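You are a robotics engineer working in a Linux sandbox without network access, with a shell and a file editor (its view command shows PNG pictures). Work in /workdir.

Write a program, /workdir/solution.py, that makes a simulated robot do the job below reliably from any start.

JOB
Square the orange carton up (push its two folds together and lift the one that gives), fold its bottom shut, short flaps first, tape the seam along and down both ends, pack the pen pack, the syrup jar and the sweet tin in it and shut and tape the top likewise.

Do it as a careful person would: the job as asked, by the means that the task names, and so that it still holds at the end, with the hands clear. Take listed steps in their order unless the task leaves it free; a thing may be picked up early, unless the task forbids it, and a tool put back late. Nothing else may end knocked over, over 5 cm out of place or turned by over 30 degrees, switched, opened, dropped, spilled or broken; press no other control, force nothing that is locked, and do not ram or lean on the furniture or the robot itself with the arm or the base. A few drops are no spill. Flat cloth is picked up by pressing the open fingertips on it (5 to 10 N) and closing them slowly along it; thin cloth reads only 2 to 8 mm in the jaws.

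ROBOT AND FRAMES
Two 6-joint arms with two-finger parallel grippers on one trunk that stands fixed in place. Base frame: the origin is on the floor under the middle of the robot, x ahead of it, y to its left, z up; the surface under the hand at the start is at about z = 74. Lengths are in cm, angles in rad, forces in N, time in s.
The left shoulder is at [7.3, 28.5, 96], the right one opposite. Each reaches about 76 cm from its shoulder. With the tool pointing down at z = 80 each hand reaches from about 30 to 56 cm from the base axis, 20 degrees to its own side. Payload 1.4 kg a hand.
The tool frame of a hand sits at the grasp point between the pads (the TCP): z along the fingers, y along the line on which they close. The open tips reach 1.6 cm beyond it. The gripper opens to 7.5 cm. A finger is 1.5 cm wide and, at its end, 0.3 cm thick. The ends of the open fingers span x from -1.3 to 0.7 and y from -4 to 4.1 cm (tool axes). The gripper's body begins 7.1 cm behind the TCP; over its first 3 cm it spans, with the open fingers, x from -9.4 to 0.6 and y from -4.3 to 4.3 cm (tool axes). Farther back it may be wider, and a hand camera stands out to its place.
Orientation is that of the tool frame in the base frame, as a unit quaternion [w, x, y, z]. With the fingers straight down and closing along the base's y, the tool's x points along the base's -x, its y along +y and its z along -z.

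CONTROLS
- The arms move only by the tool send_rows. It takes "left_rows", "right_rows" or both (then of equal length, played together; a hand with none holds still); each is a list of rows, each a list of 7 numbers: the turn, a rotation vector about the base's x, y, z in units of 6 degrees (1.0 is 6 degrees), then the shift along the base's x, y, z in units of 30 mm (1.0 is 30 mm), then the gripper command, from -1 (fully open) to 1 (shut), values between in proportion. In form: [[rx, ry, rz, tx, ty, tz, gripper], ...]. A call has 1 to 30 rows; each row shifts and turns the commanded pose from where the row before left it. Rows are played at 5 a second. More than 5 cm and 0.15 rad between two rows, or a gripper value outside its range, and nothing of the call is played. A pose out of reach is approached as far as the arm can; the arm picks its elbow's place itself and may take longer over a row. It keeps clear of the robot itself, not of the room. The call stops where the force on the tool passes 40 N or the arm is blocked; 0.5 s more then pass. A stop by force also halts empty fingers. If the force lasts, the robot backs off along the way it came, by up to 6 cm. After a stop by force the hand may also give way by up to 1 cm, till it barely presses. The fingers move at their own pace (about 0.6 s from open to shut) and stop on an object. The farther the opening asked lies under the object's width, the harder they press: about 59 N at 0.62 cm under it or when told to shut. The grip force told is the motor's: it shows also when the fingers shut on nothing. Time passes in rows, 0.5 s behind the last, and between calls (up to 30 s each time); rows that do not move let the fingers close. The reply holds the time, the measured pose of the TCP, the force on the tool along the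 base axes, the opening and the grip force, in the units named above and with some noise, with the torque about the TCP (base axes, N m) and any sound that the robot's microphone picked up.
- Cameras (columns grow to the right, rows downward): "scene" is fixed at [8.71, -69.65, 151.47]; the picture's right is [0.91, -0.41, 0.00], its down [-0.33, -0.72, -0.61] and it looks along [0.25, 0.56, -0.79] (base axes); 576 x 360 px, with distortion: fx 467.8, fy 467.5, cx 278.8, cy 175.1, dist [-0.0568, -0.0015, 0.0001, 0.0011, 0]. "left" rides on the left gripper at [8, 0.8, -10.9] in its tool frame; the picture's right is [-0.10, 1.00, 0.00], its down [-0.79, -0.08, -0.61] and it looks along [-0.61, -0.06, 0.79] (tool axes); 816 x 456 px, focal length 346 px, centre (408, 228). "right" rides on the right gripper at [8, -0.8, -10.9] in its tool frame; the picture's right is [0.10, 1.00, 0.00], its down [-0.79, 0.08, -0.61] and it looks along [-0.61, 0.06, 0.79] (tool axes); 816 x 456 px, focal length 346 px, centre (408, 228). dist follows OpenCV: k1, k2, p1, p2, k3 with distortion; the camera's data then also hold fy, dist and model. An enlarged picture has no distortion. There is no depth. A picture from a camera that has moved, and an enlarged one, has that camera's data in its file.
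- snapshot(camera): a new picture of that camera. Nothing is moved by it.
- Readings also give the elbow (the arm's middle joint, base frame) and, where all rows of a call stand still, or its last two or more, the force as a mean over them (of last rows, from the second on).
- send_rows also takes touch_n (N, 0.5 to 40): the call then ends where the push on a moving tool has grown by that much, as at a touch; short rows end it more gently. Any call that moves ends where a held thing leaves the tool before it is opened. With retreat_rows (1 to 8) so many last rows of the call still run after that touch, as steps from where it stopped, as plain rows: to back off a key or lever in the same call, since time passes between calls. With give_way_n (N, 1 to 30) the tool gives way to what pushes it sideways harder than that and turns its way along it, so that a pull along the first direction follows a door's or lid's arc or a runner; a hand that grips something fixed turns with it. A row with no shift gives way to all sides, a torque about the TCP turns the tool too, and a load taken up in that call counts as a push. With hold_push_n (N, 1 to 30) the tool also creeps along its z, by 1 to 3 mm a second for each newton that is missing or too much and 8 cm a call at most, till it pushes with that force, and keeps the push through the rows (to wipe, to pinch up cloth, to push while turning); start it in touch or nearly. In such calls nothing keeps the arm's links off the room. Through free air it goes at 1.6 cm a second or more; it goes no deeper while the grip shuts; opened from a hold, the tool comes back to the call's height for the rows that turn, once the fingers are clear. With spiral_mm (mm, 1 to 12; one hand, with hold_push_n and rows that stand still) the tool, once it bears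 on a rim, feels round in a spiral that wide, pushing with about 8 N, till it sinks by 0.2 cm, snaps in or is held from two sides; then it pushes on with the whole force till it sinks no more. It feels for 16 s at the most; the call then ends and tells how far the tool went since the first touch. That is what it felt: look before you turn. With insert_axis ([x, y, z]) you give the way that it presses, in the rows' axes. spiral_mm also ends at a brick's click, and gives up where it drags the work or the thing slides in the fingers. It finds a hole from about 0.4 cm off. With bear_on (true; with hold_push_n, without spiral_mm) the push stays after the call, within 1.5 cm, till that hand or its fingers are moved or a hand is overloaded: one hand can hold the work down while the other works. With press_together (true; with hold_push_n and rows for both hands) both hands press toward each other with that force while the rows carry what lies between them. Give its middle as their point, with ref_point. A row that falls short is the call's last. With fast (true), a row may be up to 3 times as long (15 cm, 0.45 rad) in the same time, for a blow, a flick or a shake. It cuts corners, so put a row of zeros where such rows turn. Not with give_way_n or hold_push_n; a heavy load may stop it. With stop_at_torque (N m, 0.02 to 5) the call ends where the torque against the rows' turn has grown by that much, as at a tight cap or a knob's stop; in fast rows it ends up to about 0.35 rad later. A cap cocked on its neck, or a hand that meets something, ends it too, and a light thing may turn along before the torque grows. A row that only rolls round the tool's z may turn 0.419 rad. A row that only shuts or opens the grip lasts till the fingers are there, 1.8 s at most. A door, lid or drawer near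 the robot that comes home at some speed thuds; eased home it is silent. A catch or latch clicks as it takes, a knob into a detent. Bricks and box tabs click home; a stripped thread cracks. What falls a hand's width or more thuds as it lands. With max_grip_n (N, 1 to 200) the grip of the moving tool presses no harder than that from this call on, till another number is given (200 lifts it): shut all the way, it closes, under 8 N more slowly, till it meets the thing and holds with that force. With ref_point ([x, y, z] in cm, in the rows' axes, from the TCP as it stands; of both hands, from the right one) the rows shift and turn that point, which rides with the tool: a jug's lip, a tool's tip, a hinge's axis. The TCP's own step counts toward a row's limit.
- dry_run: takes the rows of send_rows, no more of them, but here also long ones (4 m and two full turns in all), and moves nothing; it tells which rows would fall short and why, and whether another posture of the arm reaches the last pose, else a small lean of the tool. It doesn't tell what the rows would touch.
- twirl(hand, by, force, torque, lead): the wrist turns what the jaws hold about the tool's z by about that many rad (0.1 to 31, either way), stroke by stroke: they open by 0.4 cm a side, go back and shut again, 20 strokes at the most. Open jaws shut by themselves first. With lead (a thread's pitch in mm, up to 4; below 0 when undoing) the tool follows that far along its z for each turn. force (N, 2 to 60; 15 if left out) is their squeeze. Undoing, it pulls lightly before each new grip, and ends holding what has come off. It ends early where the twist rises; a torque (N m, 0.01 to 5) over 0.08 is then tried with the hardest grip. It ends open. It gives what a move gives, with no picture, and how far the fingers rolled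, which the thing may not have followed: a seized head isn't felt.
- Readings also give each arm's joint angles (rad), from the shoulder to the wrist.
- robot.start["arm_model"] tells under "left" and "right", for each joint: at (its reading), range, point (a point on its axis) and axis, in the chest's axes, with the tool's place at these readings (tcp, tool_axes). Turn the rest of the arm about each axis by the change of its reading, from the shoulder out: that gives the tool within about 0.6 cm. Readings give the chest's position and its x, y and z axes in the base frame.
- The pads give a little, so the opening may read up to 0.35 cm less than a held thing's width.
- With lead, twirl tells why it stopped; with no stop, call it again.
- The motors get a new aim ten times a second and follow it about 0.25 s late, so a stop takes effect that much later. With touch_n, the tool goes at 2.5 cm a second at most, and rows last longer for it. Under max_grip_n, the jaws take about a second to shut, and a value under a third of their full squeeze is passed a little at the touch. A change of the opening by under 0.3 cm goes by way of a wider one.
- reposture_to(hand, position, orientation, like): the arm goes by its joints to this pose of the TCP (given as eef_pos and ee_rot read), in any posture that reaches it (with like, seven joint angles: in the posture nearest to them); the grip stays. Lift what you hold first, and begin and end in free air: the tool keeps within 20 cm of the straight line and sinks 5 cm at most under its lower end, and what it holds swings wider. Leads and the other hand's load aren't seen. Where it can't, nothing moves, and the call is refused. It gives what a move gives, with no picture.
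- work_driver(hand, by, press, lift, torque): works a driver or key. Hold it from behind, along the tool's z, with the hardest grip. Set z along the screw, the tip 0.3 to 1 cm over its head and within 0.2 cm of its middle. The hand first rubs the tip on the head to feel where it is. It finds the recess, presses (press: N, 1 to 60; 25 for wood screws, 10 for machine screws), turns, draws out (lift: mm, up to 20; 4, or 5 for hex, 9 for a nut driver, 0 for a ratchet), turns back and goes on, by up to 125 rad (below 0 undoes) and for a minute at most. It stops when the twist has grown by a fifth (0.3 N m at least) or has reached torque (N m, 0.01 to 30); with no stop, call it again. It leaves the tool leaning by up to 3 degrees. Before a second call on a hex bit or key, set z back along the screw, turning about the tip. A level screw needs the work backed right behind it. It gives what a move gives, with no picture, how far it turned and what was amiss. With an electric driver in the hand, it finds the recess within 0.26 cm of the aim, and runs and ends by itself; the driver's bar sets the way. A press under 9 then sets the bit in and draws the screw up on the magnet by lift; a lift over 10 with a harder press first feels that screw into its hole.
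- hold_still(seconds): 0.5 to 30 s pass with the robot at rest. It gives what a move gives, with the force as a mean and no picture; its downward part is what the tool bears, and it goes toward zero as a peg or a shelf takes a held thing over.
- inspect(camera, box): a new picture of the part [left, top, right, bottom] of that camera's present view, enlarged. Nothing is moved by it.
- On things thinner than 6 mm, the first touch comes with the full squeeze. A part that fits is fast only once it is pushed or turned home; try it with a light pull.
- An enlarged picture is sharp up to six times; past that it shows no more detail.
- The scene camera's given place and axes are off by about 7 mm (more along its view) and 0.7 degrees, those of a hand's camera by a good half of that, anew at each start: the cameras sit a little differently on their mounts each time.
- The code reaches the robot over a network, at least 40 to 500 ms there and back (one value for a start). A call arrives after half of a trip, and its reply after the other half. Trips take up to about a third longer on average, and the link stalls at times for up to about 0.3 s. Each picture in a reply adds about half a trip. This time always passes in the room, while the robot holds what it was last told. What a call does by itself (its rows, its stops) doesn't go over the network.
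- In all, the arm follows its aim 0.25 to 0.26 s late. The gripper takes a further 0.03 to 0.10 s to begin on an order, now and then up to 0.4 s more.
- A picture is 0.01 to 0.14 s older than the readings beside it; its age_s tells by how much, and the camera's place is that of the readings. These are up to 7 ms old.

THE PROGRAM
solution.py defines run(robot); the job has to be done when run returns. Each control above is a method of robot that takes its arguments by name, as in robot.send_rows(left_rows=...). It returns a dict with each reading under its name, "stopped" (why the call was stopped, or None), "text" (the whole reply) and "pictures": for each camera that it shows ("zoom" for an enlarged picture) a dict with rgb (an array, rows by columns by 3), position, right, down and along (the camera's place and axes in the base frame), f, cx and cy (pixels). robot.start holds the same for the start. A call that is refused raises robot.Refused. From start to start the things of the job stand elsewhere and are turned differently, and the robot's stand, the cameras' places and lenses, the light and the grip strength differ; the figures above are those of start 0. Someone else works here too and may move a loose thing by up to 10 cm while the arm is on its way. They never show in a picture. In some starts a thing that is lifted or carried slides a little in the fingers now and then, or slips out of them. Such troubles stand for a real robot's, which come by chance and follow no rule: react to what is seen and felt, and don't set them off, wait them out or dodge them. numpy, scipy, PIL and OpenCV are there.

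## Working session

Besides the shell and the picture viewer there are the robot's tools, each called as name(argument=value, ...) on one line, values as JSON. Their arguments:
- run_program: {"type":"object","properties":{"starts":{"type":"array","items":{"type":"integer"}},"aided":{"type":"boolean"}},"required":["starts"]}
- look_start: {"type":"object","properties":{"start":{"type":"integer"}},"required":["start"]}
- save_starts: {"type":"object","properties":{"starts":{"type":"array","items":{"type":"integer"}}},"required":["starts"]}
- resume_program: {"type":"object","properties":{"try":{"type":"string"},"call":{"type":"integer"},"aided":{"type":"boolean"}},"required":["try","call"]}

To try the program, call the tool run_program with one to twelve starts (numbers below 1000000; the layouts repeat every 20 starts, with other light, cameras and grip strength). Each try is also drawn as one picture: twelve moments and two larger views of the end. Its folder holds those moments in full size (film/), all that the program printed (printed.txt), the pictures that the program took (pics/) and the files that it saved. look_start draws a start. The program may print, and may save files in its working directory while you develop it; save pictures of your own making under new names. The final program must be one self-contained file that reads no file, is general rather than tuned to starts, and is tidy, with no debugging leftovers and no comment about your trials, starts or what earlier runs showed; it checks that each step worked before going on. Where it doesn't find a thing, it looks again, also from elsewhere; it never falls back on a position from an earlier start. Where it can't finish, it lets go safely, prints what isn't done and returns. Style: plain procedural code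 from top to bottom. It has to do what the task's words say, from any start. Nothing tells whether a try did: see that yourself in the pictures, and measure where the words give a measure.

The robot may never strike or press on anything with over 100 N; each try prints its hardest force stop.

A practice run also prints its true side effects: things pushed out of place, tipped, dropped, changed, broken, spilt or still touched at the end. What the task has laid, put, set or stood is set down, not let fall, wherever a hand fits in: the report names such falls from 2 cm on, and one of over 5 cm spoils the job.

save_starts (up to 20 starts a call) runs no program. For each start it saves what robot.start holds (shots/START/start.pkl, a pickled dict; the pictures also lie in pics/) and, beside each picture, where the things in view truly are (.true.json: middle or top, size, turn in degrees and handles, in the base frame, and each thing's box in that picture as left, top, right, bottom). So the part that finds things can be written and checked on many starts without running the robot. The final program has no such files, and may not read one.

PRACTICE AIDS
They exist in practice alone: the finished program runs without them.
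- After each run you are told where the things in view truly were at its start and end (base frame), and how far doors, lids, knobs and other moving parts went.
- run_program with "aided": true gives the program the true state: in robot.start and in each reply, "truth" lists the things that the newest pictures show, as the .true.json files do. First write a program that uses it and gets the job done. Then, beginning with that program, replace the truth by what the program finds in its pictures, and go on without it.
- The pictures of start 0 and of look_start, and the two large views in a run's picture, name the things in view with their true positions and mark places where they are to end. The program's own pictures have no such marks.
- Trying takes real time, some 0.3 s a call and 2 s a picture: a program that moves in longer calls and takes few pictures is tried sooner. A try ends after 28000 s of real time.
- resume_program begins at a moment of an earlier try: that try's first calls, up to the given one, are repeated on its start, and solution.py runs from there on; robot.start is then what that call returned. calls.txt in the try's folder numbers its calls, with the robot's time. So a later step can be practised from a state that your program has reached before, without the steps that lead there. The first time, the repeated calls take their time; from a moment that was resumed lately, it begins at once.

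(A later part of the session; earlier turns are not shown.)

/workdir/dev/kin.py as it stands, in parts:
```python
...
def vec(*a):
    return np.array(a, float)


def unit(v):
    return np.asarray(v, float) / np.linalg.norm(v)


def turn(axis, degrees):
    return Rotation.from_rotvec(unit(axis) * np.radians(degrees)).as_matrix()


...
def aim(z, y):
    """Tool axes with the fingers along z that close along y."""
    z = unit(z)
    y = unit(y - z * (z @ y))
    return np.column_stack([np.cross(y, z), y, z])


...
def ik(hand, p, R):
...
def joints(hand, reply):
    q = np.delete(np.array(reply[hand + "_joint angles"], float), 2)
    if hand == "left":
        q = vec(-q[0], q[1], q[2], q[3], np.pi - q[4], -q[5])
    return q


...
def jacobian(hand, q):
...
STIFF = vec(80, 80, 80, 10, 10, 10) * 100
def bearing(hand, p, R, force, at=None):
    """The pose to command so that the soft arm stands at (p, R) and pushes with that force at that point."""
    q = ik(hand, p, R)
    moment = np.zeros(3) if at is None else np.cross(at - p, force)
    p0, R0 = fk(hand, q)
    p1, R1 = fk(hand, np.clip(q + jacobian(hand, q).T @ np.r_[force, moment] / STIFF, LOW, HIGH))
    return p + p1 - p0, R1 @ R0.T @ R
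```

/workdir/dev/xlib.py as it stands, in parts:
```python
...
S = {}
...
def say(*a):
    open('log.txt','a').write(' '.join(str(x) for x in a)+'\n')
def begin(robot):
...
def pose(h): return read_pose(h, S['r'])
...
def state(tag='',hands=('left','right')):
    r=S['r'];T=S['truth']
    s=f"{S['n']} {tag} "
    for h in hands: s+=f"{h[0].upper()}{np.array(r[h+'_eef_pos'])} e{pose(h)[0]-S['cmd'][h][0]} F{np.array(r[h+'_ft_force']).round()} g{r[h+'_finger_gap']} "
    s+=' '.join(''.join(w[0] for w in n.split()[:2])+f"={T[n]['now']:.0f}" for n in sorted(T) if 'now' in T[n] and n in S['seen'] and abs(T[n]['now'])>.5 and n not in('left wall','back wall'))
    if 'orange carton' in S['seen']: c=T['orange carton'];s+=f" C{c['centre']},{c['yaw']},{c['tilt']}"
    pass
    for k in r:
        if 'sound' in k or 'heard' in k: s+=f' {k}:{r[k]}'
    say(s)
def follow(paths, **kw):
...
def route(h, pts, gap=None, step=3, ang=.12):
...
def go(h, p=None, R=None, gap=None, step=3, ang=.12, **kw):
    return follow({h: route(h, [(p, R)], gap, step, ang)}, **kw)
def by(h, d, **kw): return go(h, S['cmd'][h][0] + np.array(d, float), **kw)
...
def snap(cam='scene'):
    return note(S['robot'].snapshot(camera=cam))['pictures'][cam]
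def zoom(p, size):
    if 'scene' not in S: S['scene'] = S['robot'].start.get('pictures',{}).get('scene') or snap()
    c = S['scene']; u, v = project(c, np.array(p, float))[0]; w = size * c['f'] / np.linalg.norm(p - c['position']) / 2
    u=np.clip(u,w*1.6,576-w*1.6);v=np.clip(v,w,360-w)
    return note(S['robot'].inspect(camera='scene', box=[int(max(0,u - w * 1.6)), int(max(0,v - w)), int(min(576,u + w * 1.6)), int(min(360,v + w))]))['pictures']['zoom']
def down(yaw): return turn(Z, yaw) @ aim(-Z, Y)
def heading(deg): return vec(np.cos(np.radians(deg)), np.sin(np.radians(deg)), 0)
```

```bash
cd /workdir; ./lg; ./sheet - 2
```

```text
2 down L[31.   8.6 76. ] e[0.1 0.  0.4] F[ 0. -0.  2.] g0.0 R[ 40.6 -29.3  76. ] e[ 0.3 -0.   0.3] F[-1.  0.  2.] g0.0 rw=2 C[33.8, -3.1, 74.2],-76.0,0
3 0 0 F3 L[31.6  7.  76.2] e[-0.7  1.4  0. ] F[-2.  5.  2.] g0.0 R[ 39.9 -27.8  75.8] e[ 0.4 -0.9  0. ] F[ 4. -3.  1.] g0.0 rw=2 C[33.8, -3.0, 74.2],-76.0,0
4 0 0 F10 L[31.6  6.8 76.2] e[-3.1  5.6 -1.7] F[-7. 13.  3.] g0.0 R[ 39.7 -27.6  75.8] e[ 1.6 -3.7 -0.1] F[ 4. -9.  0.] g0.0 rw=2 C[33.8, -2.9, 74.2],-76.0,0
STOP stopped in row 7 (left hand): the arm was blocked (hand on something outside); the commanded pose is now the measured one
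5 0 0 F18 L[31.2  7.8 76.2] e[0. 0. 0.] F[0. 1. 0.] g0.0 R[ 40.  -28.2  75.8] e[0. 0. 0.] F[ 0. -1. -0.] g0.0 rw=2 C[33.8, -2.9, 74.2],-76.0,0
12 down L[31.6  7.8 75.9] e[ 0.9 -1.3  0.3] F[ 3. -2. -0.] g0.0 R[ 40.1 -28.5  76. ] e[-0.1  0.6  0.3] F[-2. -0.  2.] g0.0 rw=2 C[33.7, -2.9, 74.2],-76.0,0
13 15 0 F3 L[31.5  7.4 75.8] e[-0.5  0.9 -0.5] F[-5.  8.  4.] g0.0 R[ 39.8 -27.7  75.9] e[ 0.4 -0.9  0.1] F[ 6. -5. -2.] g0.0 rw=2 C[33.8, -2.9, 74.2],-76.0,0
14 15 0 F10 L[31.7  7.3 75.9] e[-2.7  4.3 -2.7] F[-2. 12.  5.] g0.0 R[ 39.7 -27.5  75.9] e[ 1.7 -3.7 -0.1] F[  4. -11.  -1.] g0.0 rw=2 C[33.8, -2.9, 74.2],-77.0,0
15 15 0 F18 L[31.8  7.1 76. ] e[-4.6  8.1 -5.9] F[-10.  24.   9.] g0.0 R[ 39.6 -27.2  75.8] e[ 3.3 -6.8 -0.7] F[  3. -18.   2.] g0.0 rw=2 C[33.8, -2.9, 74.2],-77.0,0
STOP stopped in row 6 (left hand): the force on the tool passed its limit at 40 N (the readings are from after the stop); the commanded pose is now the measured one
16 15 0 F26 L[31.1  7.9 75.9] e[0. 0. 0.] F[-2.  2.  2.] g0.0 R[ 40.2 -28.5  75.8] e[0. 0. 0.] F[-0. -2. -0.] g0.0 rw=2 C[33.9, -3.7, 74.2],-76.0,0
23 down L[31.9  8.4 76.1] e[ 1.1 -1.1  0.5] F[-0.  0.  1.] g0.0 R[ 39.4 -27.8  76.2] e[-0.4  1.6  0.5] F[ 2. -0.  2.] g0.0 rw=2 C[33.6, -2.6, 74.5],-77.0,2
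24 15 15 F3 L[32.1  7.3 76.1] e[ 0.   0.4 -0.3] F[-2.  6. -1.] g0.0 R[ 38.9 -26.2  76.3] e[0.  0.8 0.4] F[ 7. -4.  1.] g0.0 rw=2 C[33.9, -3.3, 74.5],-78.0,2
25 15 15 F10 L[34.9  2.6 78.5] e[ 0.6 -0.7  0. ] F[ 4. -0. -2.] g0.0 R[ 37.1 -22.7  76.9] e[-0.2  1.3  0.2] F[ 0. -1.  1.] g0.0 rw=2 C[35.1, -5.4, 74.2],-82.0,0
26 15 15 F18 L[36.9 -1.3 81.6] e[ 0.7 -0.7 -0.1] F[-2.  1. -0.] g0.0 R[ 35.2 -19.4  77.9] e[-0.4  1.5  0.1] F[-2.  0.  1.] g0.0 rw=2 C[35.1, -5.4, 74.2],-82.0,0
27 15 15 F26 L[38.2 -4.8 85.3] e[ 0.7 -0.8 -0.2] F[-2.  1.  0.] g0.0 R[ 33.5 -16.4  79.4] e[-0.4  1.5 -0. ] F[ 0. -1.  1.] g0.0 rw=2 C[35.1, -5.4, 74.2],-82.0,0
28 15 15 F33 L[38.8 -7.5 89. ] e[ 0.7 -0.8 -0.3] F[ 1. -1. -0.] g0.0 R[ 32.2 -14.1  81. ] e[-0.5  1.5 -0. ] F[ 0. -1.  0.] g0.0 rw=2 C[35.1, -5.4, 74.2],-82.0,0
29 lift L[38.8 -7.5 89. ] e[ 0.7 -0.8 -0.3] F[-1.  0. -1.] g0.0 R[ 32.  -14.1  82. ] e[-0.7  1.5 -0.3] F[-0. -1. -1.] g0.0 rw=2 C[35.1, -5.4, 74.2],-82.0,0
36 down L[33.8  5.4 75.8] e[ 1.  -1.2  0.5] F[-1. -0.  3.] g0.0 R[ 39.2 -31.   76.2] e[-0.4  1.6  0.5] F[-3. -1.  5.] g0.0 rw=2 C[35.0, -6.0, 74.5],-80.0,2
37 30 0 F3 L[33.9  4.7 75.9] e[ 0.2  0.3 -0.4] F[-6.  7.  3.] g0.0 R[ 39.1 -29.9  76.3] e[0.1 0.4 0.5] F[-3. -3.  4.] g0.0 rw=2 C[35.0, -6.2, 74.5],-81.0,2
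38 30 0 F10 L[34.6  3.2 76.6] e[-0.5  1.6 -2. ] F[ 3.  5. -4.] g0.0 R[ 38.6 -27.4  76.5] e[ 0.8 -0.3  0.6] F[ 2. -5.  6.] g0.0 rw=2 C[35.6, -7.7, 75.0],-82.0,3
39 30 0 F18 L[35.7  1.1 77.9] e[-0.6  2.6 -3.7] F[-4.  8. -2.] g0.0 R[ 37.5 -23.9  77.2] e[ 1.3 -0.3  0.7] F[ 4. -4.  4.] g0.0 rw=2 C[36.3, -9.7, 75.9],-83.0,5
40 30 0 F26 L[36.6 -0.9 79.6] e[-0.3  3.2 -5.2] F[ 2.  9. -6.] g0.0 R[ 36.2 -20.8  78.4] e[ 1.6 -0.3  0.9] F[ 2. -8.  9.] g0.0 rw=2 C[36.9, -11.7, 77.1],-85.0,8
41 30 0 F33 L[37.1 -2.5 81.1] e[ 0.1  3.6 -6.8] F[-9. 16. -1.] g0.0 R[ 34.9 -18.2  79.7] e[ 1.6 -0.4  1.1] F[  6. -11.  10.] g0.0 bb=-1 rb=1 rw=2 C[37.0, -13.2, 78.2],-87.0,10
42 lift L[37.1 -3.6 82. ] e[ 0.1  2.5 -5.9] F[-2. 10. -6.] g0.0 R[ 33.8 -17.6  80.7] e[0.4 0.2 0.7] F[ 7. -9.  7.] g0.0 bb=-2 rb=2 rw=2 C[36.5, -14.4, 78.9],-90.0,12
47 68.1 s send_rows
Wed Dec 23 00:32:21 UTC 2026
/workdir/runs/008_start18 8
```

View /workdir/v/a.png

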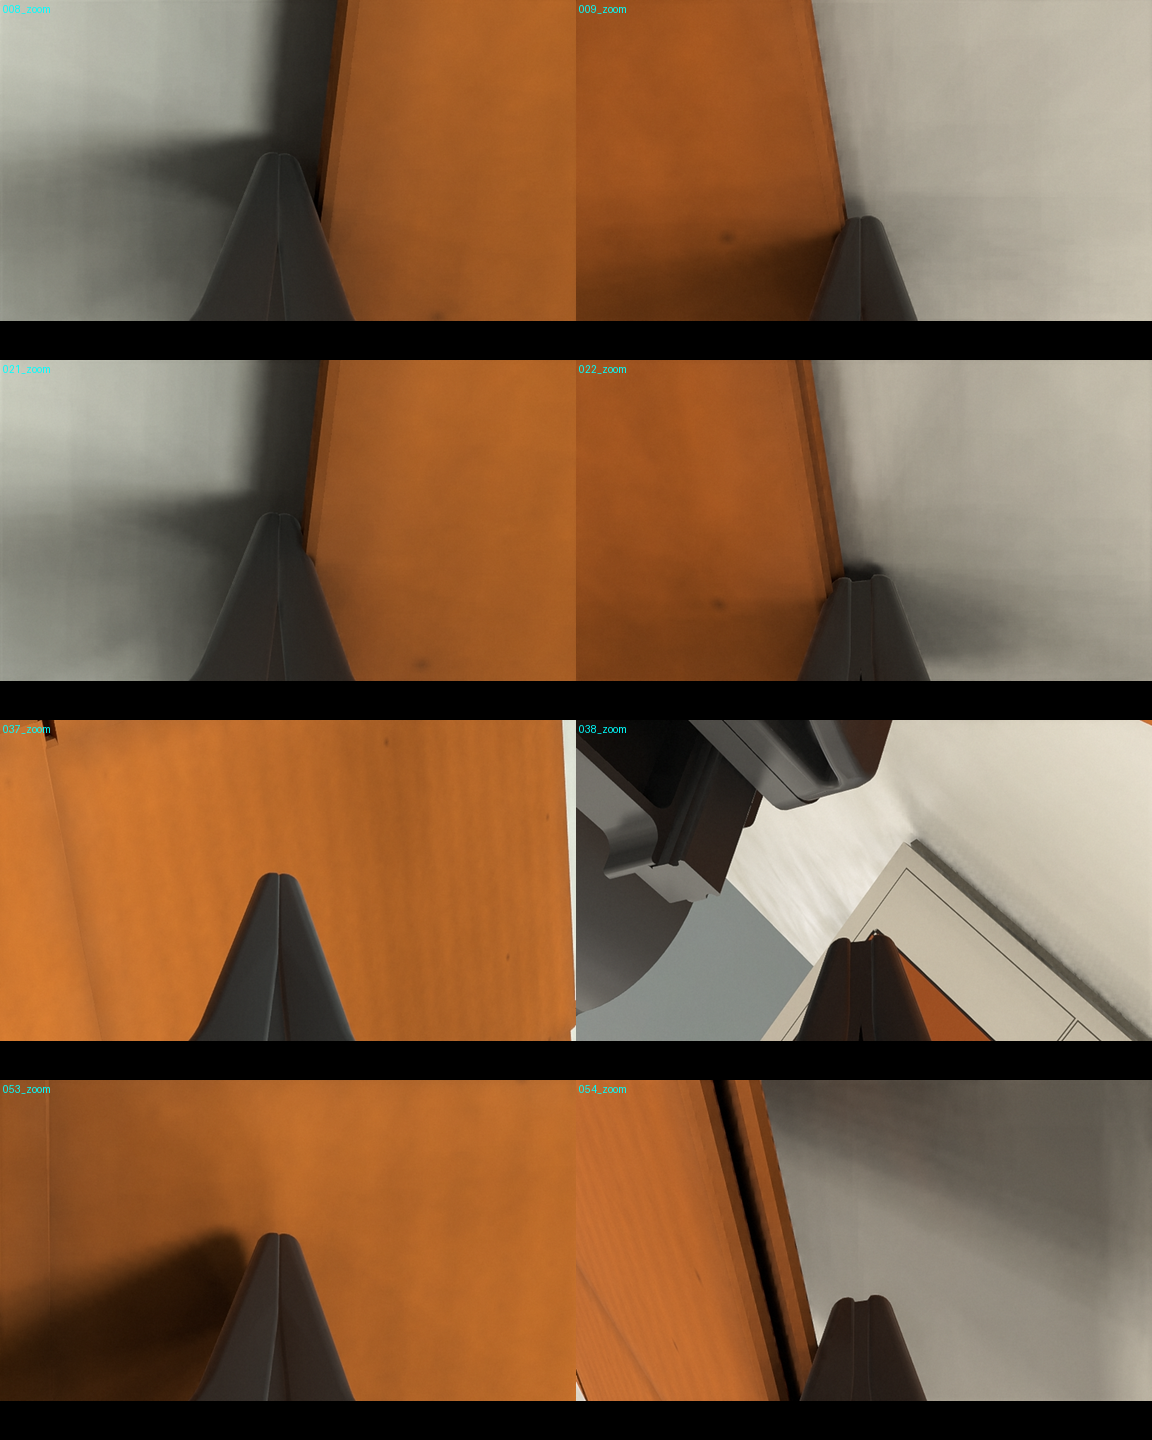

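```bash
cd /workdir; ./mk <<'E'
def run(robot):
    begin(robot)
    for aL,aR in((12,22),):
        T=S['truth'];c=T['orange carton'];u=heading(c['yaw']);C=np.array(c['centre']);C[2]=74
        yaw=c['yaw']+90;v=heading(yaw)
        lf=C-u*10.5;rf=C+u*25.5
        RL=turn(v,-aL)@down(yaw);RR=turn(v,aR)@down(yaw)
        tl=lambda p,F=0:bearing('left',p-RL[:,2]*1.7,RL,u*F,p)
        tr=lambda p,F=0:bearing('right',p-RR[:,2]*1.7,RR,-u*F,p)
        def both(a,b,F=0,step=1):
            return follow({'left':route('left',[tl(a,F)],gap=0,step=step,ang=step*.04),'right':route('right',[tr(b,F)],gap=0,step=step,ang=step*.04)})
        both(lf-u*1.5+Z*5,rf+u*1.5+Z*5,step=3)
        both(lf-u*1.5-Z*.2,rf+u*1.5-Z*.1);state('down')
        for F,z in((3,0),(8,0),(8,.8),(8,1.5),(12,1.5),(15,1.5),(18,1.5),(21,1.5),(24,1.5),(27,1.5),(30,1.5)):
            r=both(lf-u*.5-Z*.2,rf+u*.5+Z*z,F);state(f'{aL} {aR} F{F}')
            if T['right wall']['now']>4 or r['stopped']:break
        snap('right');snap('left')
E
```

```text
(no output)
```

run_program(starts=[18], aided=true)

```text
start 18: the program ran to its end; ended at 16 s after 12 calls; force stops 0; side effects: kit carton is still touched; picture: runs/009_start18/film.png
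truly, at the start (base frame, cm): orange carton middle [33.8, -3.1, 74.2], turned -76.0 degrees; pen pack middle [52.5, 2.1, 75.1], turned -57.0 degrees; orange carton inside top [29.0, -4.3, 81.8], turned -76.0 degrees; syrup jar middle [55.7, 31.8, 75.9], turned -92.0 degrees; sweet tin middle [44.6, 18.7, 75.4], turned 117.0 degrees; orange carton back wall middle [37.5, -17.7, 75.1], turned to 178.0 degrees (shut 90.0, open 0.0); orange carton back bottom flap middle [28.4, -20.0, 75.1], turned to 0.0 degrees (shut 90.0, open 0.0); orange carton front bottom flap middle [24.7, -5.4, 74.2], turned to 0.0 degrees (shut 90.0, open 0.0); orange carton left wall middle [33.1, -0.2, 74.8], turned to 2.0 degrees (shut 90.0, open 0.0); orange carton left bottom flap middle [24.3, -2.4, 74.8], turned to 0.0 degrees (shut 90.0, open 0.0); orange carton right wall middle [38.2, -20.6, 74.4], turned to 2.0 degrees (shut 90.0, open 0.0); orange carton right bottom flap middle [29.5, -22.8, 74.4], turned to -0.0 degrees (shut 90.0, open 0.0); orange carton back top flap middle [46.6, -15.4, 75.1], turned to 0.0 degrees (shut 90.0, open 0.0); orange carton front top flap middle [42.9, -0.8, 74.2], turned to 0.0 degrees (shut 90.0, open 0.0); orange carton left top flap middle [41.8, 2.0, 74.8], turned to 0.0 degrees (shut 90.0, open 0.0); orange carton right top flap middle [46.9, -18.4, 74.4], turned to -0.0 degrees (shut 90.0, open 0.0)
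truly, at the end (base frame, cm): orange carton middle [33.8, -2.9, 74.2], turned -77.0 degrees; pen pack middle [52.5, 2.1, 75.1], turned -57.0 degrees; syrup jar middle [55.7, 31.8, 75.9], turned -92.0 degrees; sweet tin middle [44.6, 18.7, 75.4], turned 117.0 degrees; orange carton left wall middle [33.2, 0.0, 74.8], turned to 2.0 degrees (shut 90.0, open 0.0); orange carton right wall middle [37.9, -20.5, 74.4], turned to 2.0 degrees (shut 90.0, open 0.0); orange carton back wall middle [37.2, -17.5, 75.1], turned to 178.0 degrees (shut 90.0, open 0.0); orange carton left top flap middle [41.9, 2.1, 74.8], turned to 0.0 degrees (shut 90.0, open 0.0); orange carton right bottom flap middle [29.2, -22.5, 74.4], turned to -0.1 degrees (shut 90.0, open 0.0); orange carton left bottom flap middle [24.4, -2.0, 74.8], turned to 0.0 degrees (shut 90.0, open 0.0); orange carton front top flap middle [43.0, -0.8, 74.2], turned to -0.0 degrees (shut 90.0, open 0.0); orange carton back bottom flap middle [28.1, -19.6, 75.1], turned to 0.1 degrees (shut 90.0, open 0.0); orange carton back top flap middle [46.4, -15.4, 75.1], turned to 0.1 degrees (shut 90.0, open 0.0); orange carton front bottom flap middle [24.7, -5.0, 74.2], turned to -0.0 degrees (shut 90.0, open 0.0); red tape gun middle [40.1, -46.3, 76.9], turned 9.0 degrees; leaflet middle [76.0, -16.7, 87.3], turned -92.0 degrees
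truly, parts that move: orange carton back wall turns from 90 (shut) to 0 (open) degrees: 178 at the start, 178 to 178 on the way, 178 at the end; orange carton back bottom flap turns from 90 (shut) to 0 (open) degrees: 0 at the start, 0 to 0.1 on the way, 0.1 at the end; orange carton front bottom flap turns from 90 (shut) to 0 (open) degrees: 0 at the start, 0 to 0 on the way, -0 at the end; orange carton left wall turns from 90 (shut) to 0 (open) degrees: 2 at the start, 2 to 2 on the way, 2 at the end; orange carton left bottom flap turns from 90 (shut) to 0 (open) degrees: 0 at the start, 0 to 0 on the way, 0 at the end; orange carton right wall turns from 90 (shut) to 0 (open) degrees: 2 at the start, 2 to 2 on the way, 2 at the end; orange carton right bottom flap turns from 90 (shut) to 0 (open) degrees: -0 at the start, -0.1 to -0 on the way, -0.1 at the end; orange carton back top flap turns from 90 (shut) to 0 (open) degrees: 0 at the start, 0 to 0.1 on the way, 0.1 at the end
```

```bash
cd /workdir; ./lg; ./sheet - 2
```

```text
2 down L[30.9  8.8 75.8] e[ 0.1 -0.   0.3] F[0. 1. 4.] g0.0 R[ 40.6 -30.1  75.8] e[ 0.1 -0.2  0.3] F[-2.  1.  2.] g0.0 rw=2 C[33.8, -3.1, 74.2],-76.0,0
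3 12 22 F3 L[31.5  7.5 75.9] e[-0.7  1.2 -0.3] F[2. 1. 2.] g0.0 R[ 39.7 -28.3  75.7] e[ 0.2 -0.7 -0.2] F[ 3. -3. -1.] g0.0 rw=2 C[33.8, -2.8, 74.2],-76.0,0
4 12 22 F8 L[31.5  7.3 75.9] e[-2.4  3.9 -1.7] F[-3. 10.  3.] g0.0 R[ 39.6 -28.2  75.7] e[ 1.3 -2.7 -0.8] F[ 5. -8. -1.] g0.0 rw=2 C[33.8, -2.8, 74.2],-76.0,0
5 12 22 F8 L[31.5  7.3 75.9] e[-2.4  3.9 -1.7] F[-1.  7.  3.] g0.0 R[ 39.7 -28.2  76.2] e[ 1.3 -2.7 -1.1] F[-0. -6. -1.] g0.0 rw=2 C[33.8, -2.8, 74.3],-76.0,1
6 12 22 F8 L[31.5  7.3 75.9] e[-2.4  3.9 -1.7] F[-2.  8.  2.] g0.0 R[ 39.6 -28.2  76.9] e[ 1.2 -2.7 -1.1] F[ 2. -7. -2.] g0.0 rw=2 C[33.7, -2.8, 74.5],-76.0,2
7 12 22 F12 L[31.6  7.2 75.9] e[-3.6  5.9 -3.2] F[-7. 15.  3.] g0.0 R[ 39.5 -28.1  77.1] e[ 2.  -4.2 -1.5] F[  5. -11.  -1.] g0.0 rw=2 C[33.7, -2.8, 74.6],-76.0,2
8 12 22 F15 L[31.7  7.1 76. ] e[-4.3  7.4 -4.4] F[-3. 14.  5.] g0.0 R[ 39.4 -28.   77.3] e[ 2.6 -5.3 -1.9] F[  3. -12.  -1.] g0.0 rw=2 C[33.7, -2.8, 74.6],-76.0,2
9 12 22 F18 L[31.8  7.1 76. ] e[-5.   8.9 -5.7] F[-10.  18.   1.] g0.0 R[ 39.2 -27.9  77.3] e[ 3.1 -6.4 -2.4] F[  2. -14.  -2.] g0.0 rw=2 C[33.7, -2.8, 74.6],-77.0,3
STOP stopped in row 3 (left hand): the arm was blocked (hand on something outside); the commanded pose is now the measured one
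10 12 22 F21 L[31.6  7.7 75.8] e[0. 0. 0.] F[-1.  1.  1.] g0.0 R[ 39.7 -28.9  77. ] e[0. 0. 0.] F[ 0. -2. -1.] g0.0 rw=2 C[33.8, -2.9, 74.2],-77.0,0
12 15.9 s snapshot
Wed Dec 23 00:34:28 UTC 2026
/workdir/runs/009_start18 2
```

```bash
cd /workdir; ./mk <<'E'
def run(robot):
    begin(robot)
    c=S['scene'];p=vec(52,-22,97);d=unit(p-c['position'])
    z=unit(np.cross(d,Z));print(z)
    for R in (aim(z,d),aim(z,np.cross(d,z))):
        say(ik('right',p,R))
        go('right',p,R,gap=3);by('right',[0,0,0]);state('show')
        zoom(p-R[:,2]*9-R[:,0]*1,22);zoom(p-R[:,2]*3,10)
E
```

```text
(no output)
```

run_program(starts=[18])

```text
start 18: the program ran to its end; ended at 9 s after 8 calls; force stops 0; side effects: none; picture: runs/010_start18/film.png
truly, at the start (base frame, cm): orange carton middle [33.8, -3.1, 74.2], turned -76.0 degrees; pen pack middle [52.5, 2.1, 75.1], turned -57.0 degrees; orange carton inside top [29.0, -4.3, 81.8], turned -76.0 degrees; syrup jar middle [55.7, 31.8, 75.9], turned -92.0 degrees; sweet tin middle [44.6, 18.7, 75.4], turned 117.0 degrees; orange carton back wall middle [37.5, -17.7, 75.1], turned to 178.0 degrees (shut 90.0, open 0.0); orange carton back bottom flap middle [28.4, -20.0, 75.1], turned to 0.0 degrees (shut 90.0, open 0.0); orange carton front bottom flap middle [24.7, -5.4, 74.2], turned to 0.0 degrees (shut 90.0, open 0.0); orange carton left wall middle [33.1, -0.2, 74.8], turned to 2.0 degrees (shut 90.0, open 0.0); orange carton left bottom flap middle [24.3, -2.4, 74.8], turned to 0.0 degrees (shut 90.0, open 0.0); orange carton right wall middle [38.2, -20.6, 74.4], turned to 2.0 degrees (shut 90.0, open 0.0); orange carton right bottom flap middle [29.5, -22.8, 74.4], turned to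 -0.0 degrees (shut 90.0, open 0.0); orange carton back top flap middle [46.6, -15.4, 75.1], turned to 0.0 degrees (shut 90.0, open 0.0); orange carton front top flap middle [42.9, -0.8, 74.2], turned to 0.0 degrees (shut 90.0, open 0.0); orange carton left top flap middle [41.8, 2.0, 74.8], turned to 0.0 degrees (shut 90.0, open 0.0); orange carton right top flap middle [46.9, -18.4, 74.4], turned to -0.0 degrees (shut 90.0, open 0.0)
truly, at the end (base frame, cm): orange carton middle [33.8, -3.1, 74.2], turned -76.0 degrees; pen pack middle [52.5, 2.1, 75.1], turned -57.0 degrees; orange carton inside top [29.0, -4.3, 81.8], turned -76.0 degrees; syrup jar middle [55.7, 31.8, 75.9], turned -92.0 degrees; sweet tin middle [44.6, 18.7, 75.4], turned 117.0 degrees; orange carton right top flap middle [46.9, -18.4, 74.4], turned to -0.0 degrees (shut 90.0, open 0.0); orange carton back top flap middle [46.6, -15.4, 75.1], turned to 0.0 degrees (shut 90.0, open 0.0); orange carton right wall middle [38.2, -20.6, 74.4], turned to 2.0 degrees (shut 90.0, open 0.0); orange carton back wall middle [37.5, -17.7, 75.1], turned to 178.0 degrees (shut 90.0, open 0.0); leaflet middle [76.0, -16.7, 87.3], turned -92.0 degrees; orange carton right bottom flap middle [29.5, -22.8, 74.4], turned to -0.0 degrees (shut 90.0, open 0.0); orange carton front top flap middle [42.9, -0.8, 74.2], turned to 0.0 degrees (shut 90.0, open 0.0); orange carton back bottom flap middle [28.4, -20.0, 75.1], turned to 0.0 degrees (shut 90.0, open 0.0); red tape gun middle [40.1, -46.3, 76.9], turned 9.0 degrees; orange carton left top flap middle [41.8, 2.0, 74.8], turned to 0.0 degrees (shut 90.0, open 0.0); orange carton left wall middle [33.1, -0.2, 74.8], turned to 2.0 degrees (shut 90.0, open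 0.0)
truly, parts that move: orange carton back wall turns from 90 (shut) to 0 (open) degrees: 178 at the start, 178 to 178 on the way, 178 at the end; orange carton back bottom flap turns from 90 (shut) to 0 (open) degrees: 0 at the start, 0 to 0 on the way, 0 at the end; orange carton front bottom flap turns from 90 (shut) to 0 (open) degrees: 0 at the start, 0 to 0 on the way, 0 at the end; orange carton left wall turns from 90 (shut) to 0 (open) degrees: 2 at the start, 2 to 2 on the way, 2 at the end; orange carton left bottom flap turns from 90 (shut) to 0 (open) degrees: 0 at the start, 0 to 0 on the way, 0 at the end; orange carton right wall turns from 90 (shut) to 0 (open) degrees: 2 at the start, 2 to 2 on the way, 2 at the end; orange carton right bottom flap turns from 90 (shut) to 0 (open) degrees: -0 at the start, -0 to -0 on the way, -0 at the end; orange carton back top flap turns from 90 (shut) to 0 (open) degrees: 0 at the start, 0 to 0 on the way, 0 at the end
[ 0.8 -0.6  0. ]
```

```bash
cd /workdir; ./lg; ./sheet - 2 0 9 1.4
```

```text
[ 0.5  0.6  2.1 -1.1  2.7 -1. ]
2 show L[24.4 48.4 99.7] e[0. 0. 0.] F[-1. -1.  0.] g7.49 R[ 52.1 -21.8  97.5] e[0.1 0.2 0.5] F[-0.  1.  2.] g2.96 
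[ 0.5  0.7  2.2 -1.3  2.7 -2.5]
WARN room right -0.47 [ 0.5  0.7  2.2 -1.3  2.7 -2.5]
WARN room right -0.47 [ 0.5  0.7  2.2 -1.3  2.7 -2.5]
6 show L[24.4 48.4 99.7] e[ 0. -0.  0.] F[0. 0. 0.] g7.49 R[ 52.  -21.9  96.8] e[-0.   0.1 -0.2] F[ 1.  2. -2.] g2.96 
[ 0.8 -0.6  0. ]
8 8.6 s inspect
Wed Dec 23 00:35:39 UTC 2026
/workdir/runs/010_start18 4
```

View /workdir/v/a.png

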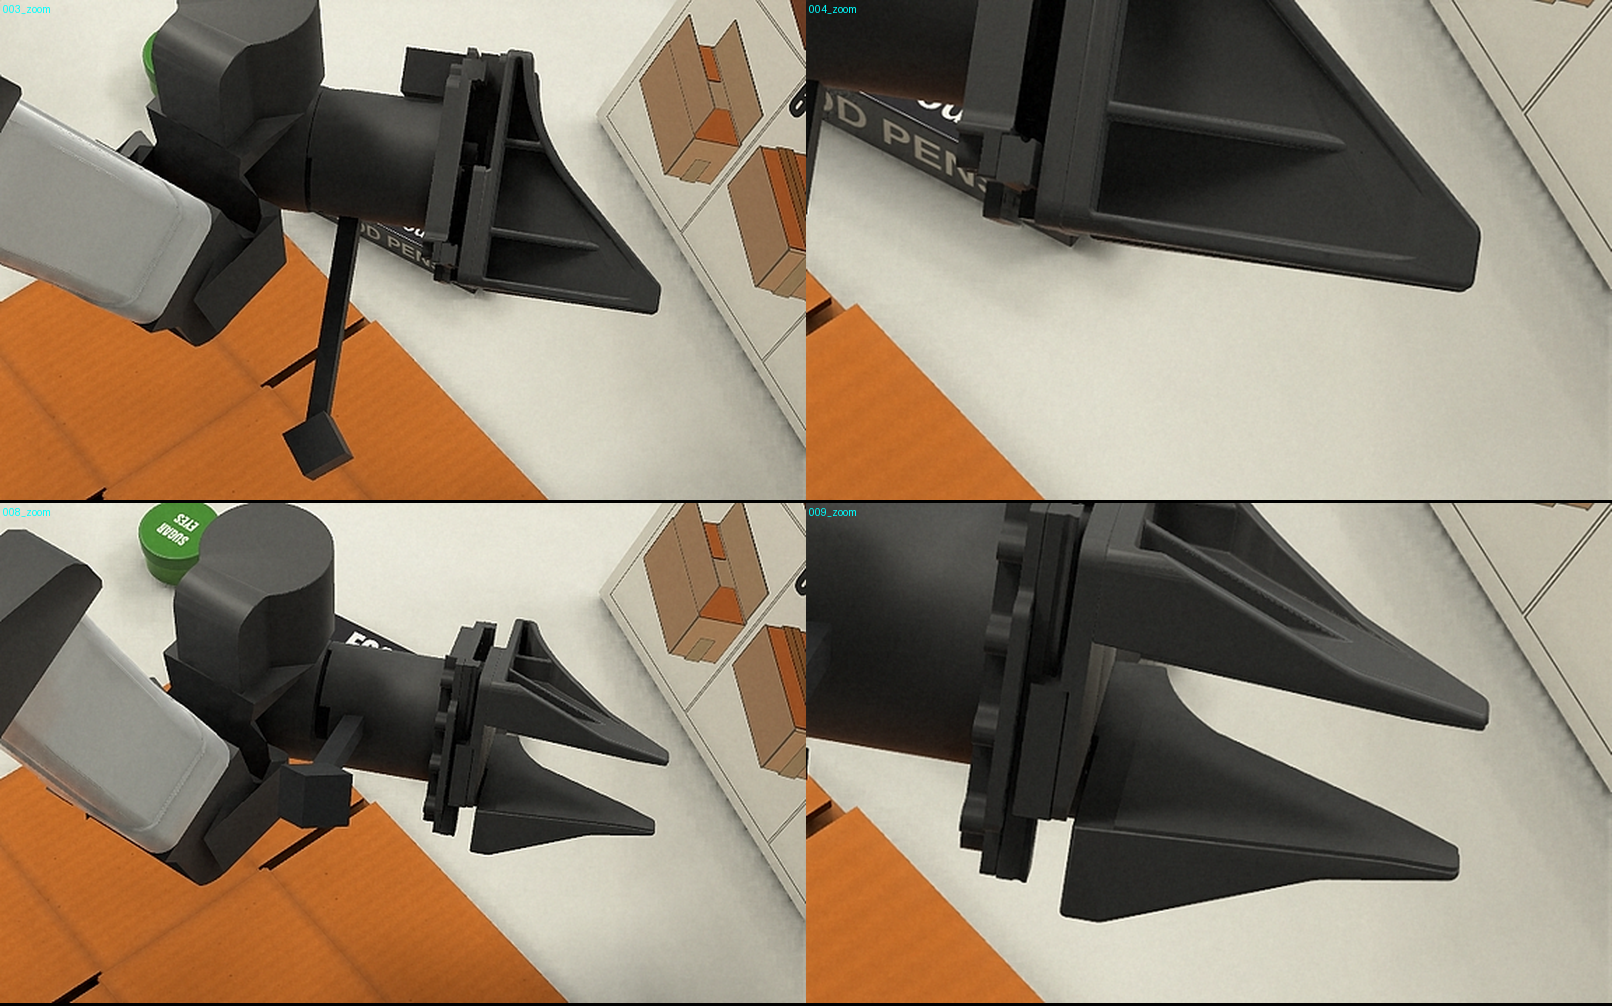

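```bash
cd /workdir; cat >> dev/xlib.py <<'E'
def felt(h, at=None):
    """force of the tool on the world from the give of the joints"""
    p,R=pose(h);q=joints(h,S['r']);J=jacobian(h,q);d=ik(h,*S['cmd'][h])-q
    r=np.zeros(3) if at is None else at-p
    Jp=J[:3]+np.cross(J[3:].T,r).T
    w=1/vec(70,110,110,8,8,8)
    return np.linalg.lstsq(Jp.T*w[:,None],d*STIFF*w,rcond=None)[0]
def tip(h): p,R=pose(h);return p+R[:,2]*1.6
def at(p,R): return (p-R[:,2]*1.6,R)
E
python3 - <<'E'
s=open('/workdir/dev/xlib.py').read()
s=s.replace("""{np.array(r[h+'_eef_pos'])} e{pose(h)[0]-S['cmd'][h][0]} F{np.array(r[h+'_ft_force']).round()} g{r[h+'_finger_gap']} ""","""{fmt(r[h+'_eef_pos'])} F{fmt(felt(h))} {'g'+str(r[h+'_finger_gap']) if 0<r[h+'_finger_gap']<7.4 else ''} """).replace("C{c['centre']},{c['yaw']},{c['tilt']}","C{fmt(c['centre'])}{c['yaw']:.0f},{c['tilt']}")
s+="def fmt(v): return '('+' '.join('%.1f'%x for x in v)+')'\n"
open('/workdir/dev/xlib.py','w').write(s)
E
./mk <<'E'
def run(robot):
    begin(robot)
    T=S['truth'];c=T['orange carton'];u=heading(c['yaw']);C=np.array(c['centre']);C[2]=74
    yaw=c['yaw']+90;v=heading(yaw)
    lf=C-u*10.5;rf=C+u*25.5
    RL=turn(u,14)@down(yaw-90);RR=turn(v,45)@down(yaw)
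    say(RL[:,2])
    e=C+u*1-v*13.1
    follow({'left':route('left',[at(e+Z*4,RL)],gap=0),'right':route('right',[at(rf+u*2+Z*5,RR)],gap=0)});state('above')
    for d in(1.0,.75,.5,.25,0,-.25,-.5):
        go('left',*at(e-v*d+Z*2,RL),step=1);go('left',*at(e-v*d-Z*.5,RL),step=.7);z=tip('left')[2];say(d,(tip('left')-e)@v,z)
        if d==1:z0=z
        if z>z0+.1:break
    by('left',-Z*.7)
    go('right',*at(rf+u*1+Z*.3,RR),step=1);state('down')
    P=C+u*10.5
    def arc(a,r): return P+r*(u*np.cos(np.radians(a))+Z*np.sin(np.radians(a)))
    for a,r in((1.2,14),(4,13.5),(8,13),(12,12.5),(16,12),(20,12),(25,12),(10,12),(4,12)):
        go('right',*at(arc(a,r),RR),step=.5);state(f'a{a}')
        if a in(12,):snap('right');snap('left')
E
```

```text
(no output)
```

run_program(starts=[18], aided=true)

```text
start 18: the program ran to its end; ended at 37 s after 28 calls; force stops 0; side effects: kit carton back is still touched; picture: runs/011_start18/film.png
truly, at the start (base frame, cm): orange carton middle [33.8, -3.1, 74.2], turned -76.0 degrees; pen pack middle [52.5, 2.1, 75.1], turned -57.0 degrees; orange carton inside top [29.0, -4.3, 81.8], turned -76.0 degrees; syrup jar middle [55.7, 31.8, 75.9], turned -92.0 degrees; sweet tin middle [44.6, 18.7, 75.4], turned 117.0 degrees; orange carton back wall middle [37.5, -17.7, 75.1], turned to 178.0 degrees (shut 90.0, open 0.0); orange carton back bottom flap middle [28.4, -20.0, 75.1], turned to 0.0 degrees (shut 90.0, open 0.0); orange carton front bottom flap middle [24.7, -5.4, 74.2], turned to 0.0 degrees (shut 90.0, open 0.0); orange carton left wall middle [33.1, -0.2, 74.8], turned to 2.0 degrees (shut 90.0, open 0.0); orange carton left bottom flap middle [24.3, -2.4, 74.8], turned to 0.0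 degrees (shut 90.0, open 0.0); orange carton right wall middle [38.2, -20.6, 74.4], turned to 2.0 degrees (shut 90.0, open 0.0); orange carton right bottom flap middle [29.5, -22.8, 74.4], turned to -0.0 degrees (shut 90.0, open 0.0); orange carton back top flap middle [46.6, -15.4, 75.1], turned to 0.0 degrees (shut 90.0, open 0.0); orange carton front top flap middle [42.9, -0.8, 74.2], turned to 0.0 degrees (shut 90.0, open 0.0); orange carton left top flap middle [41.8, 2.0, 74.8], turned to 0.0 degrees (shut 90.0, open 0.0); orange carton right top flap middle [46.9, -18.4, 74.4], turned to -0.0 degrees (shut 90.0, open 0.0)
truly, at the end (base frame, cm): orange carton middle [33.2, -0.6, 74.3], turned -76.0 degrees; pen pack middle [52.5, 2.1, 75.1], turned -57.0 degrees; orange carton inside top [28.4, -1.8, 82.0], turned -76.0 degrees; syrup jar middle [55.7, 31.8, 75.9], turned -92.0 degrees; sweet tin middle [44.6, 18.7, 75.4], turned 117.0 degrees; orange carton left bottom flap middle [23.8, 0.2, 75.0], turned to 0.0 degrees (shut 90.0, open 0.0); orange carton right wall middle [37.6, -18.0, 74.4], turned to 2.0 degrees (shut 90.0, open 0.0); orange carton front bottom flap middle [24.1, -2.8, 74.3], turned to -0.0 degrees (shut 90.0, open 0.0); orange carton back wall middle [36.9, -15.1, 75.0], turned to 178.0 degrees (shut 90.0, open 0.0); orange carton left wall middle [32.5, 2.4, 75.0], turned to 2.0 degrees (shut 90.0, open 0.0); orange carton right bottom flap middle [28.9, -20.2, 74.4], turned to -0.1 degrees (shut 90.0, open 0.0); orange carton back top flap middle [46.0, -12.8, 75.0], turned to 0.1 degrees (shut 90.0, open 0.0); orange carton back bottom flap middle [27.8, -17.4, 75.0], turned to 0.1 degrees (shut 90.0, open 0.0); orange carton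 left top flap middle [41.2, 4.5, 75.0], turned to 0.0 degrees (shut 90.0, open 0.0); red tape gun middle [40.1, -46.3, 76.9], turned 9.0 degrees; orange carton front top flap middle [42.3, 1.7, 74.3], turned to -0.0 degrees (shut 90.0, open 0.0)
truly, parts that move: orange carton back wall turns from 90 (shut) to 0 (open) degrees: 178 at the start, 178 to 178 on the way, 178 at the end; orange carton back bottom flap turns from 90 (shut) to 0 (open) degrees: 0 at the start, 0 to 0.1 on the way, 0.1 at the end; orange carton front bottom flap turns from 90 (shut) to 0 (open) degrees: 0 at the start, 0 to 0 on the way, -0 at the end; orange carton left wall turns from 90 (shut) to 0 (open) degrees: 2 at the start, 2 to 2 on the way, 2 at the end; orange carton left bottom flap turns from 90 (shut) to 0 (open) degrees: 0 at the start, 0 to 0 on the way, 0 at the end; orange carton right wall turns from 90 (shut) to 0 (open) degrees: 2 at the start, 2 to 2 on the way, 2 at the end; orange carton right bottom flap turns from 90 (shut) to 0 (open) degrees: -0 at the start, -0.1 to -0 on the way, -0.1 at the end; orange carton back top flap turns from 90 (shut) to 0 (open) degrees: 0 at the start, 0 to 0.1 on the way, 0.1 at the end
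```

```bash
cd /workdir; ./lg; ./sheet - 2
```

```text
[ 0.2  0.1 -1. ]
1 above L(21.7 4.5 83.8) F(-0.4 0.2 13.7)  R(40.8 -31.0 80.2) F(-0.1 0.3 0.1)  rw=2 C(33.8 -3.1 74.2)-76,0
1.0 2.522946689434029 78.93268719954779
0.75 2.5884960132328203 78.9822675470785
0.5 2.7922712306581112 78.95216619038382
0.25 3.022722986008352 78.91216619038383
0 3.328235658403481 78.90226754707851
-0.25 3.565958185529045 78.92216619038382
-0.5 3.8619804970627047 78.96219815976771
17 down L(22.2 4.2 79.8) F(-0.0 1.8 7.1)  R(40.6 -30.2 75.6) F(-0.3 1.1 -0.8)  rw=2 C(33.8 -3.1 74.2)-76,0
18 a1.2 L(22.2 4.2 79.8) F(-0.0 1.8 7.1)  R(40.0 -28.3 75.2) F(0.0 0.8 0.0)  rw=2 C(33.7 -2.6 74.2)-76,0
19 a4 L(22.2 4.2 79.8) F(-0.0 1.8 7.1)  R(39.8 -27.8 75.7) F(0.3 0.5 0.6)  rw=2 C(33.6 -2.0 74.3)-76,1
20 a8 L(22.2 4.2 79.8) F(-0.1 1.8 7.5)  R(39.7 -27.2 76.5) F(0.3 0.2 1.0)  rw=2 C(33.4 -1.4 74.5)-76,2
21 a12 L(22.2 4.2 79.8) F(-0.1 1.8 7.5)  R(39.5 -26.5 77.4) F(0.1 0.4 0.6)  rw=2 C(33.2 -0.6 74.2)-76,0
24 a16 L(22.2 4.2 79.8) F(-0.1 1.8 7.5)  R(39.2 -25.7 78.2) F(0.1 -0.1 0.6)  rw=2 C(33.2 -0.6 74.2)-76,0
25 a20 L(22.2 4.2 79.8) F(-0.1 1.8 7.5)  R(39.3 -25.4 78.9) F(0.0 -0.2 0.9)  rw=2 C(33.2 -0.6 74.2)-76,0
26 a25 L(22.2 4.2 79.8) F(-0.1 1.8 7.5)  R(39.3 -25.1 79.8) F(0.1 -0.1 1.0)  rw=2 C(33.2 -0.6 74.2)-76,0
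27 a10 L(22.2 4.2 79.8) F(-0.1 1.8 7.5)  R(39.5 -25.7 77.4) F(0.1 -0.2 0.0)  rw=2 C(33.2 -0.6 74.2)-76,0
28 a4 L(22.2 4.2 79.8) F(-0.1 1.8 7.5)  R(39.4 -25.8 76.3) F(0.1 -0.2 -0.1)  rw=2 C(33.2 -0.6 74.3)-76,1
28 37.0 s send_rows
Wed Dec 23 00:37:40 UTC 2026
/workdir/runs/011_start18 2
```

View /workdir/v/a.png

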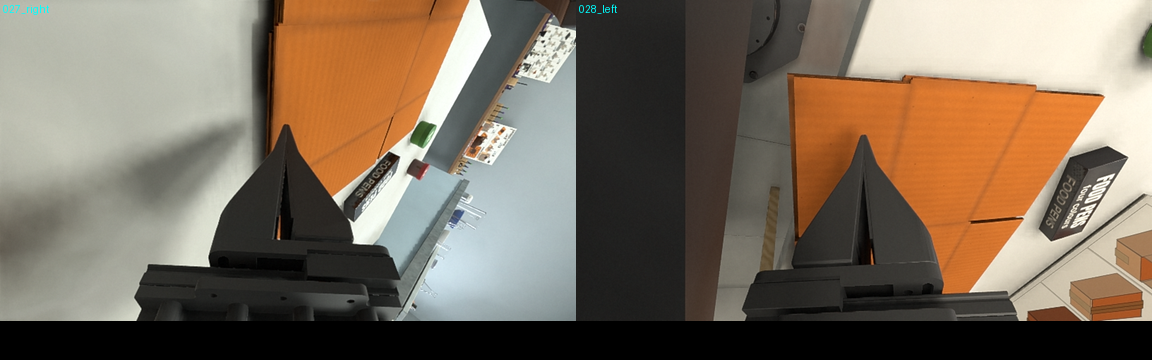

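```bash
cd /workdir; cat > dev/top.py <<'E'
import json,pickle,numpy as np,cv2
ims=[]
for s in range(20):
    d=pickle.load(open(f'shots/{s}/start.pkl','rb'));p=d['pictures']['scene']
    k=2
    xs=np.arange(100,-10,-1/k);ys=np.arange(70,-130,-1/k)
    P=np.stack(list(np.meshgrid(xs,ys,indexing='ij'))+[np.full((len(xs),len(ys)),74)],-1)
    q=(P-p['position'])@np.array([p['right'],p['down'],p['along']]).T;q=q[...,:2]/q[...,2:];r2=np.minimum((q**2).sum(-1,keepdims=True),2);q=q*(1+p['dist'][0]*r2)*p['f']+[p['cx'],p['cy']]
    im=cv2.remap(p['rgb'],q[...,0].astype('f4'),q[...,1].astype('f4'),cv2.INTER_LINEAR)
    for x in(20,40,60):
        for y in range(-100,61,20): cv2.circle(im,(int((70-y)*k),int((100-x)*k)),2 if y==0 else 1,(0,0,255),-1)
    cv2.putText(im,str(s),(5,15),0,.5,(0,255,0));ims.append(im)
cv2.imwrite('v/a.png',np.vstack([np.hstack(ims[r*4:r*4+4]) for r in range(5)])[...,::-1])
E
python3 dev/top.py
```

```text
(no output)
```

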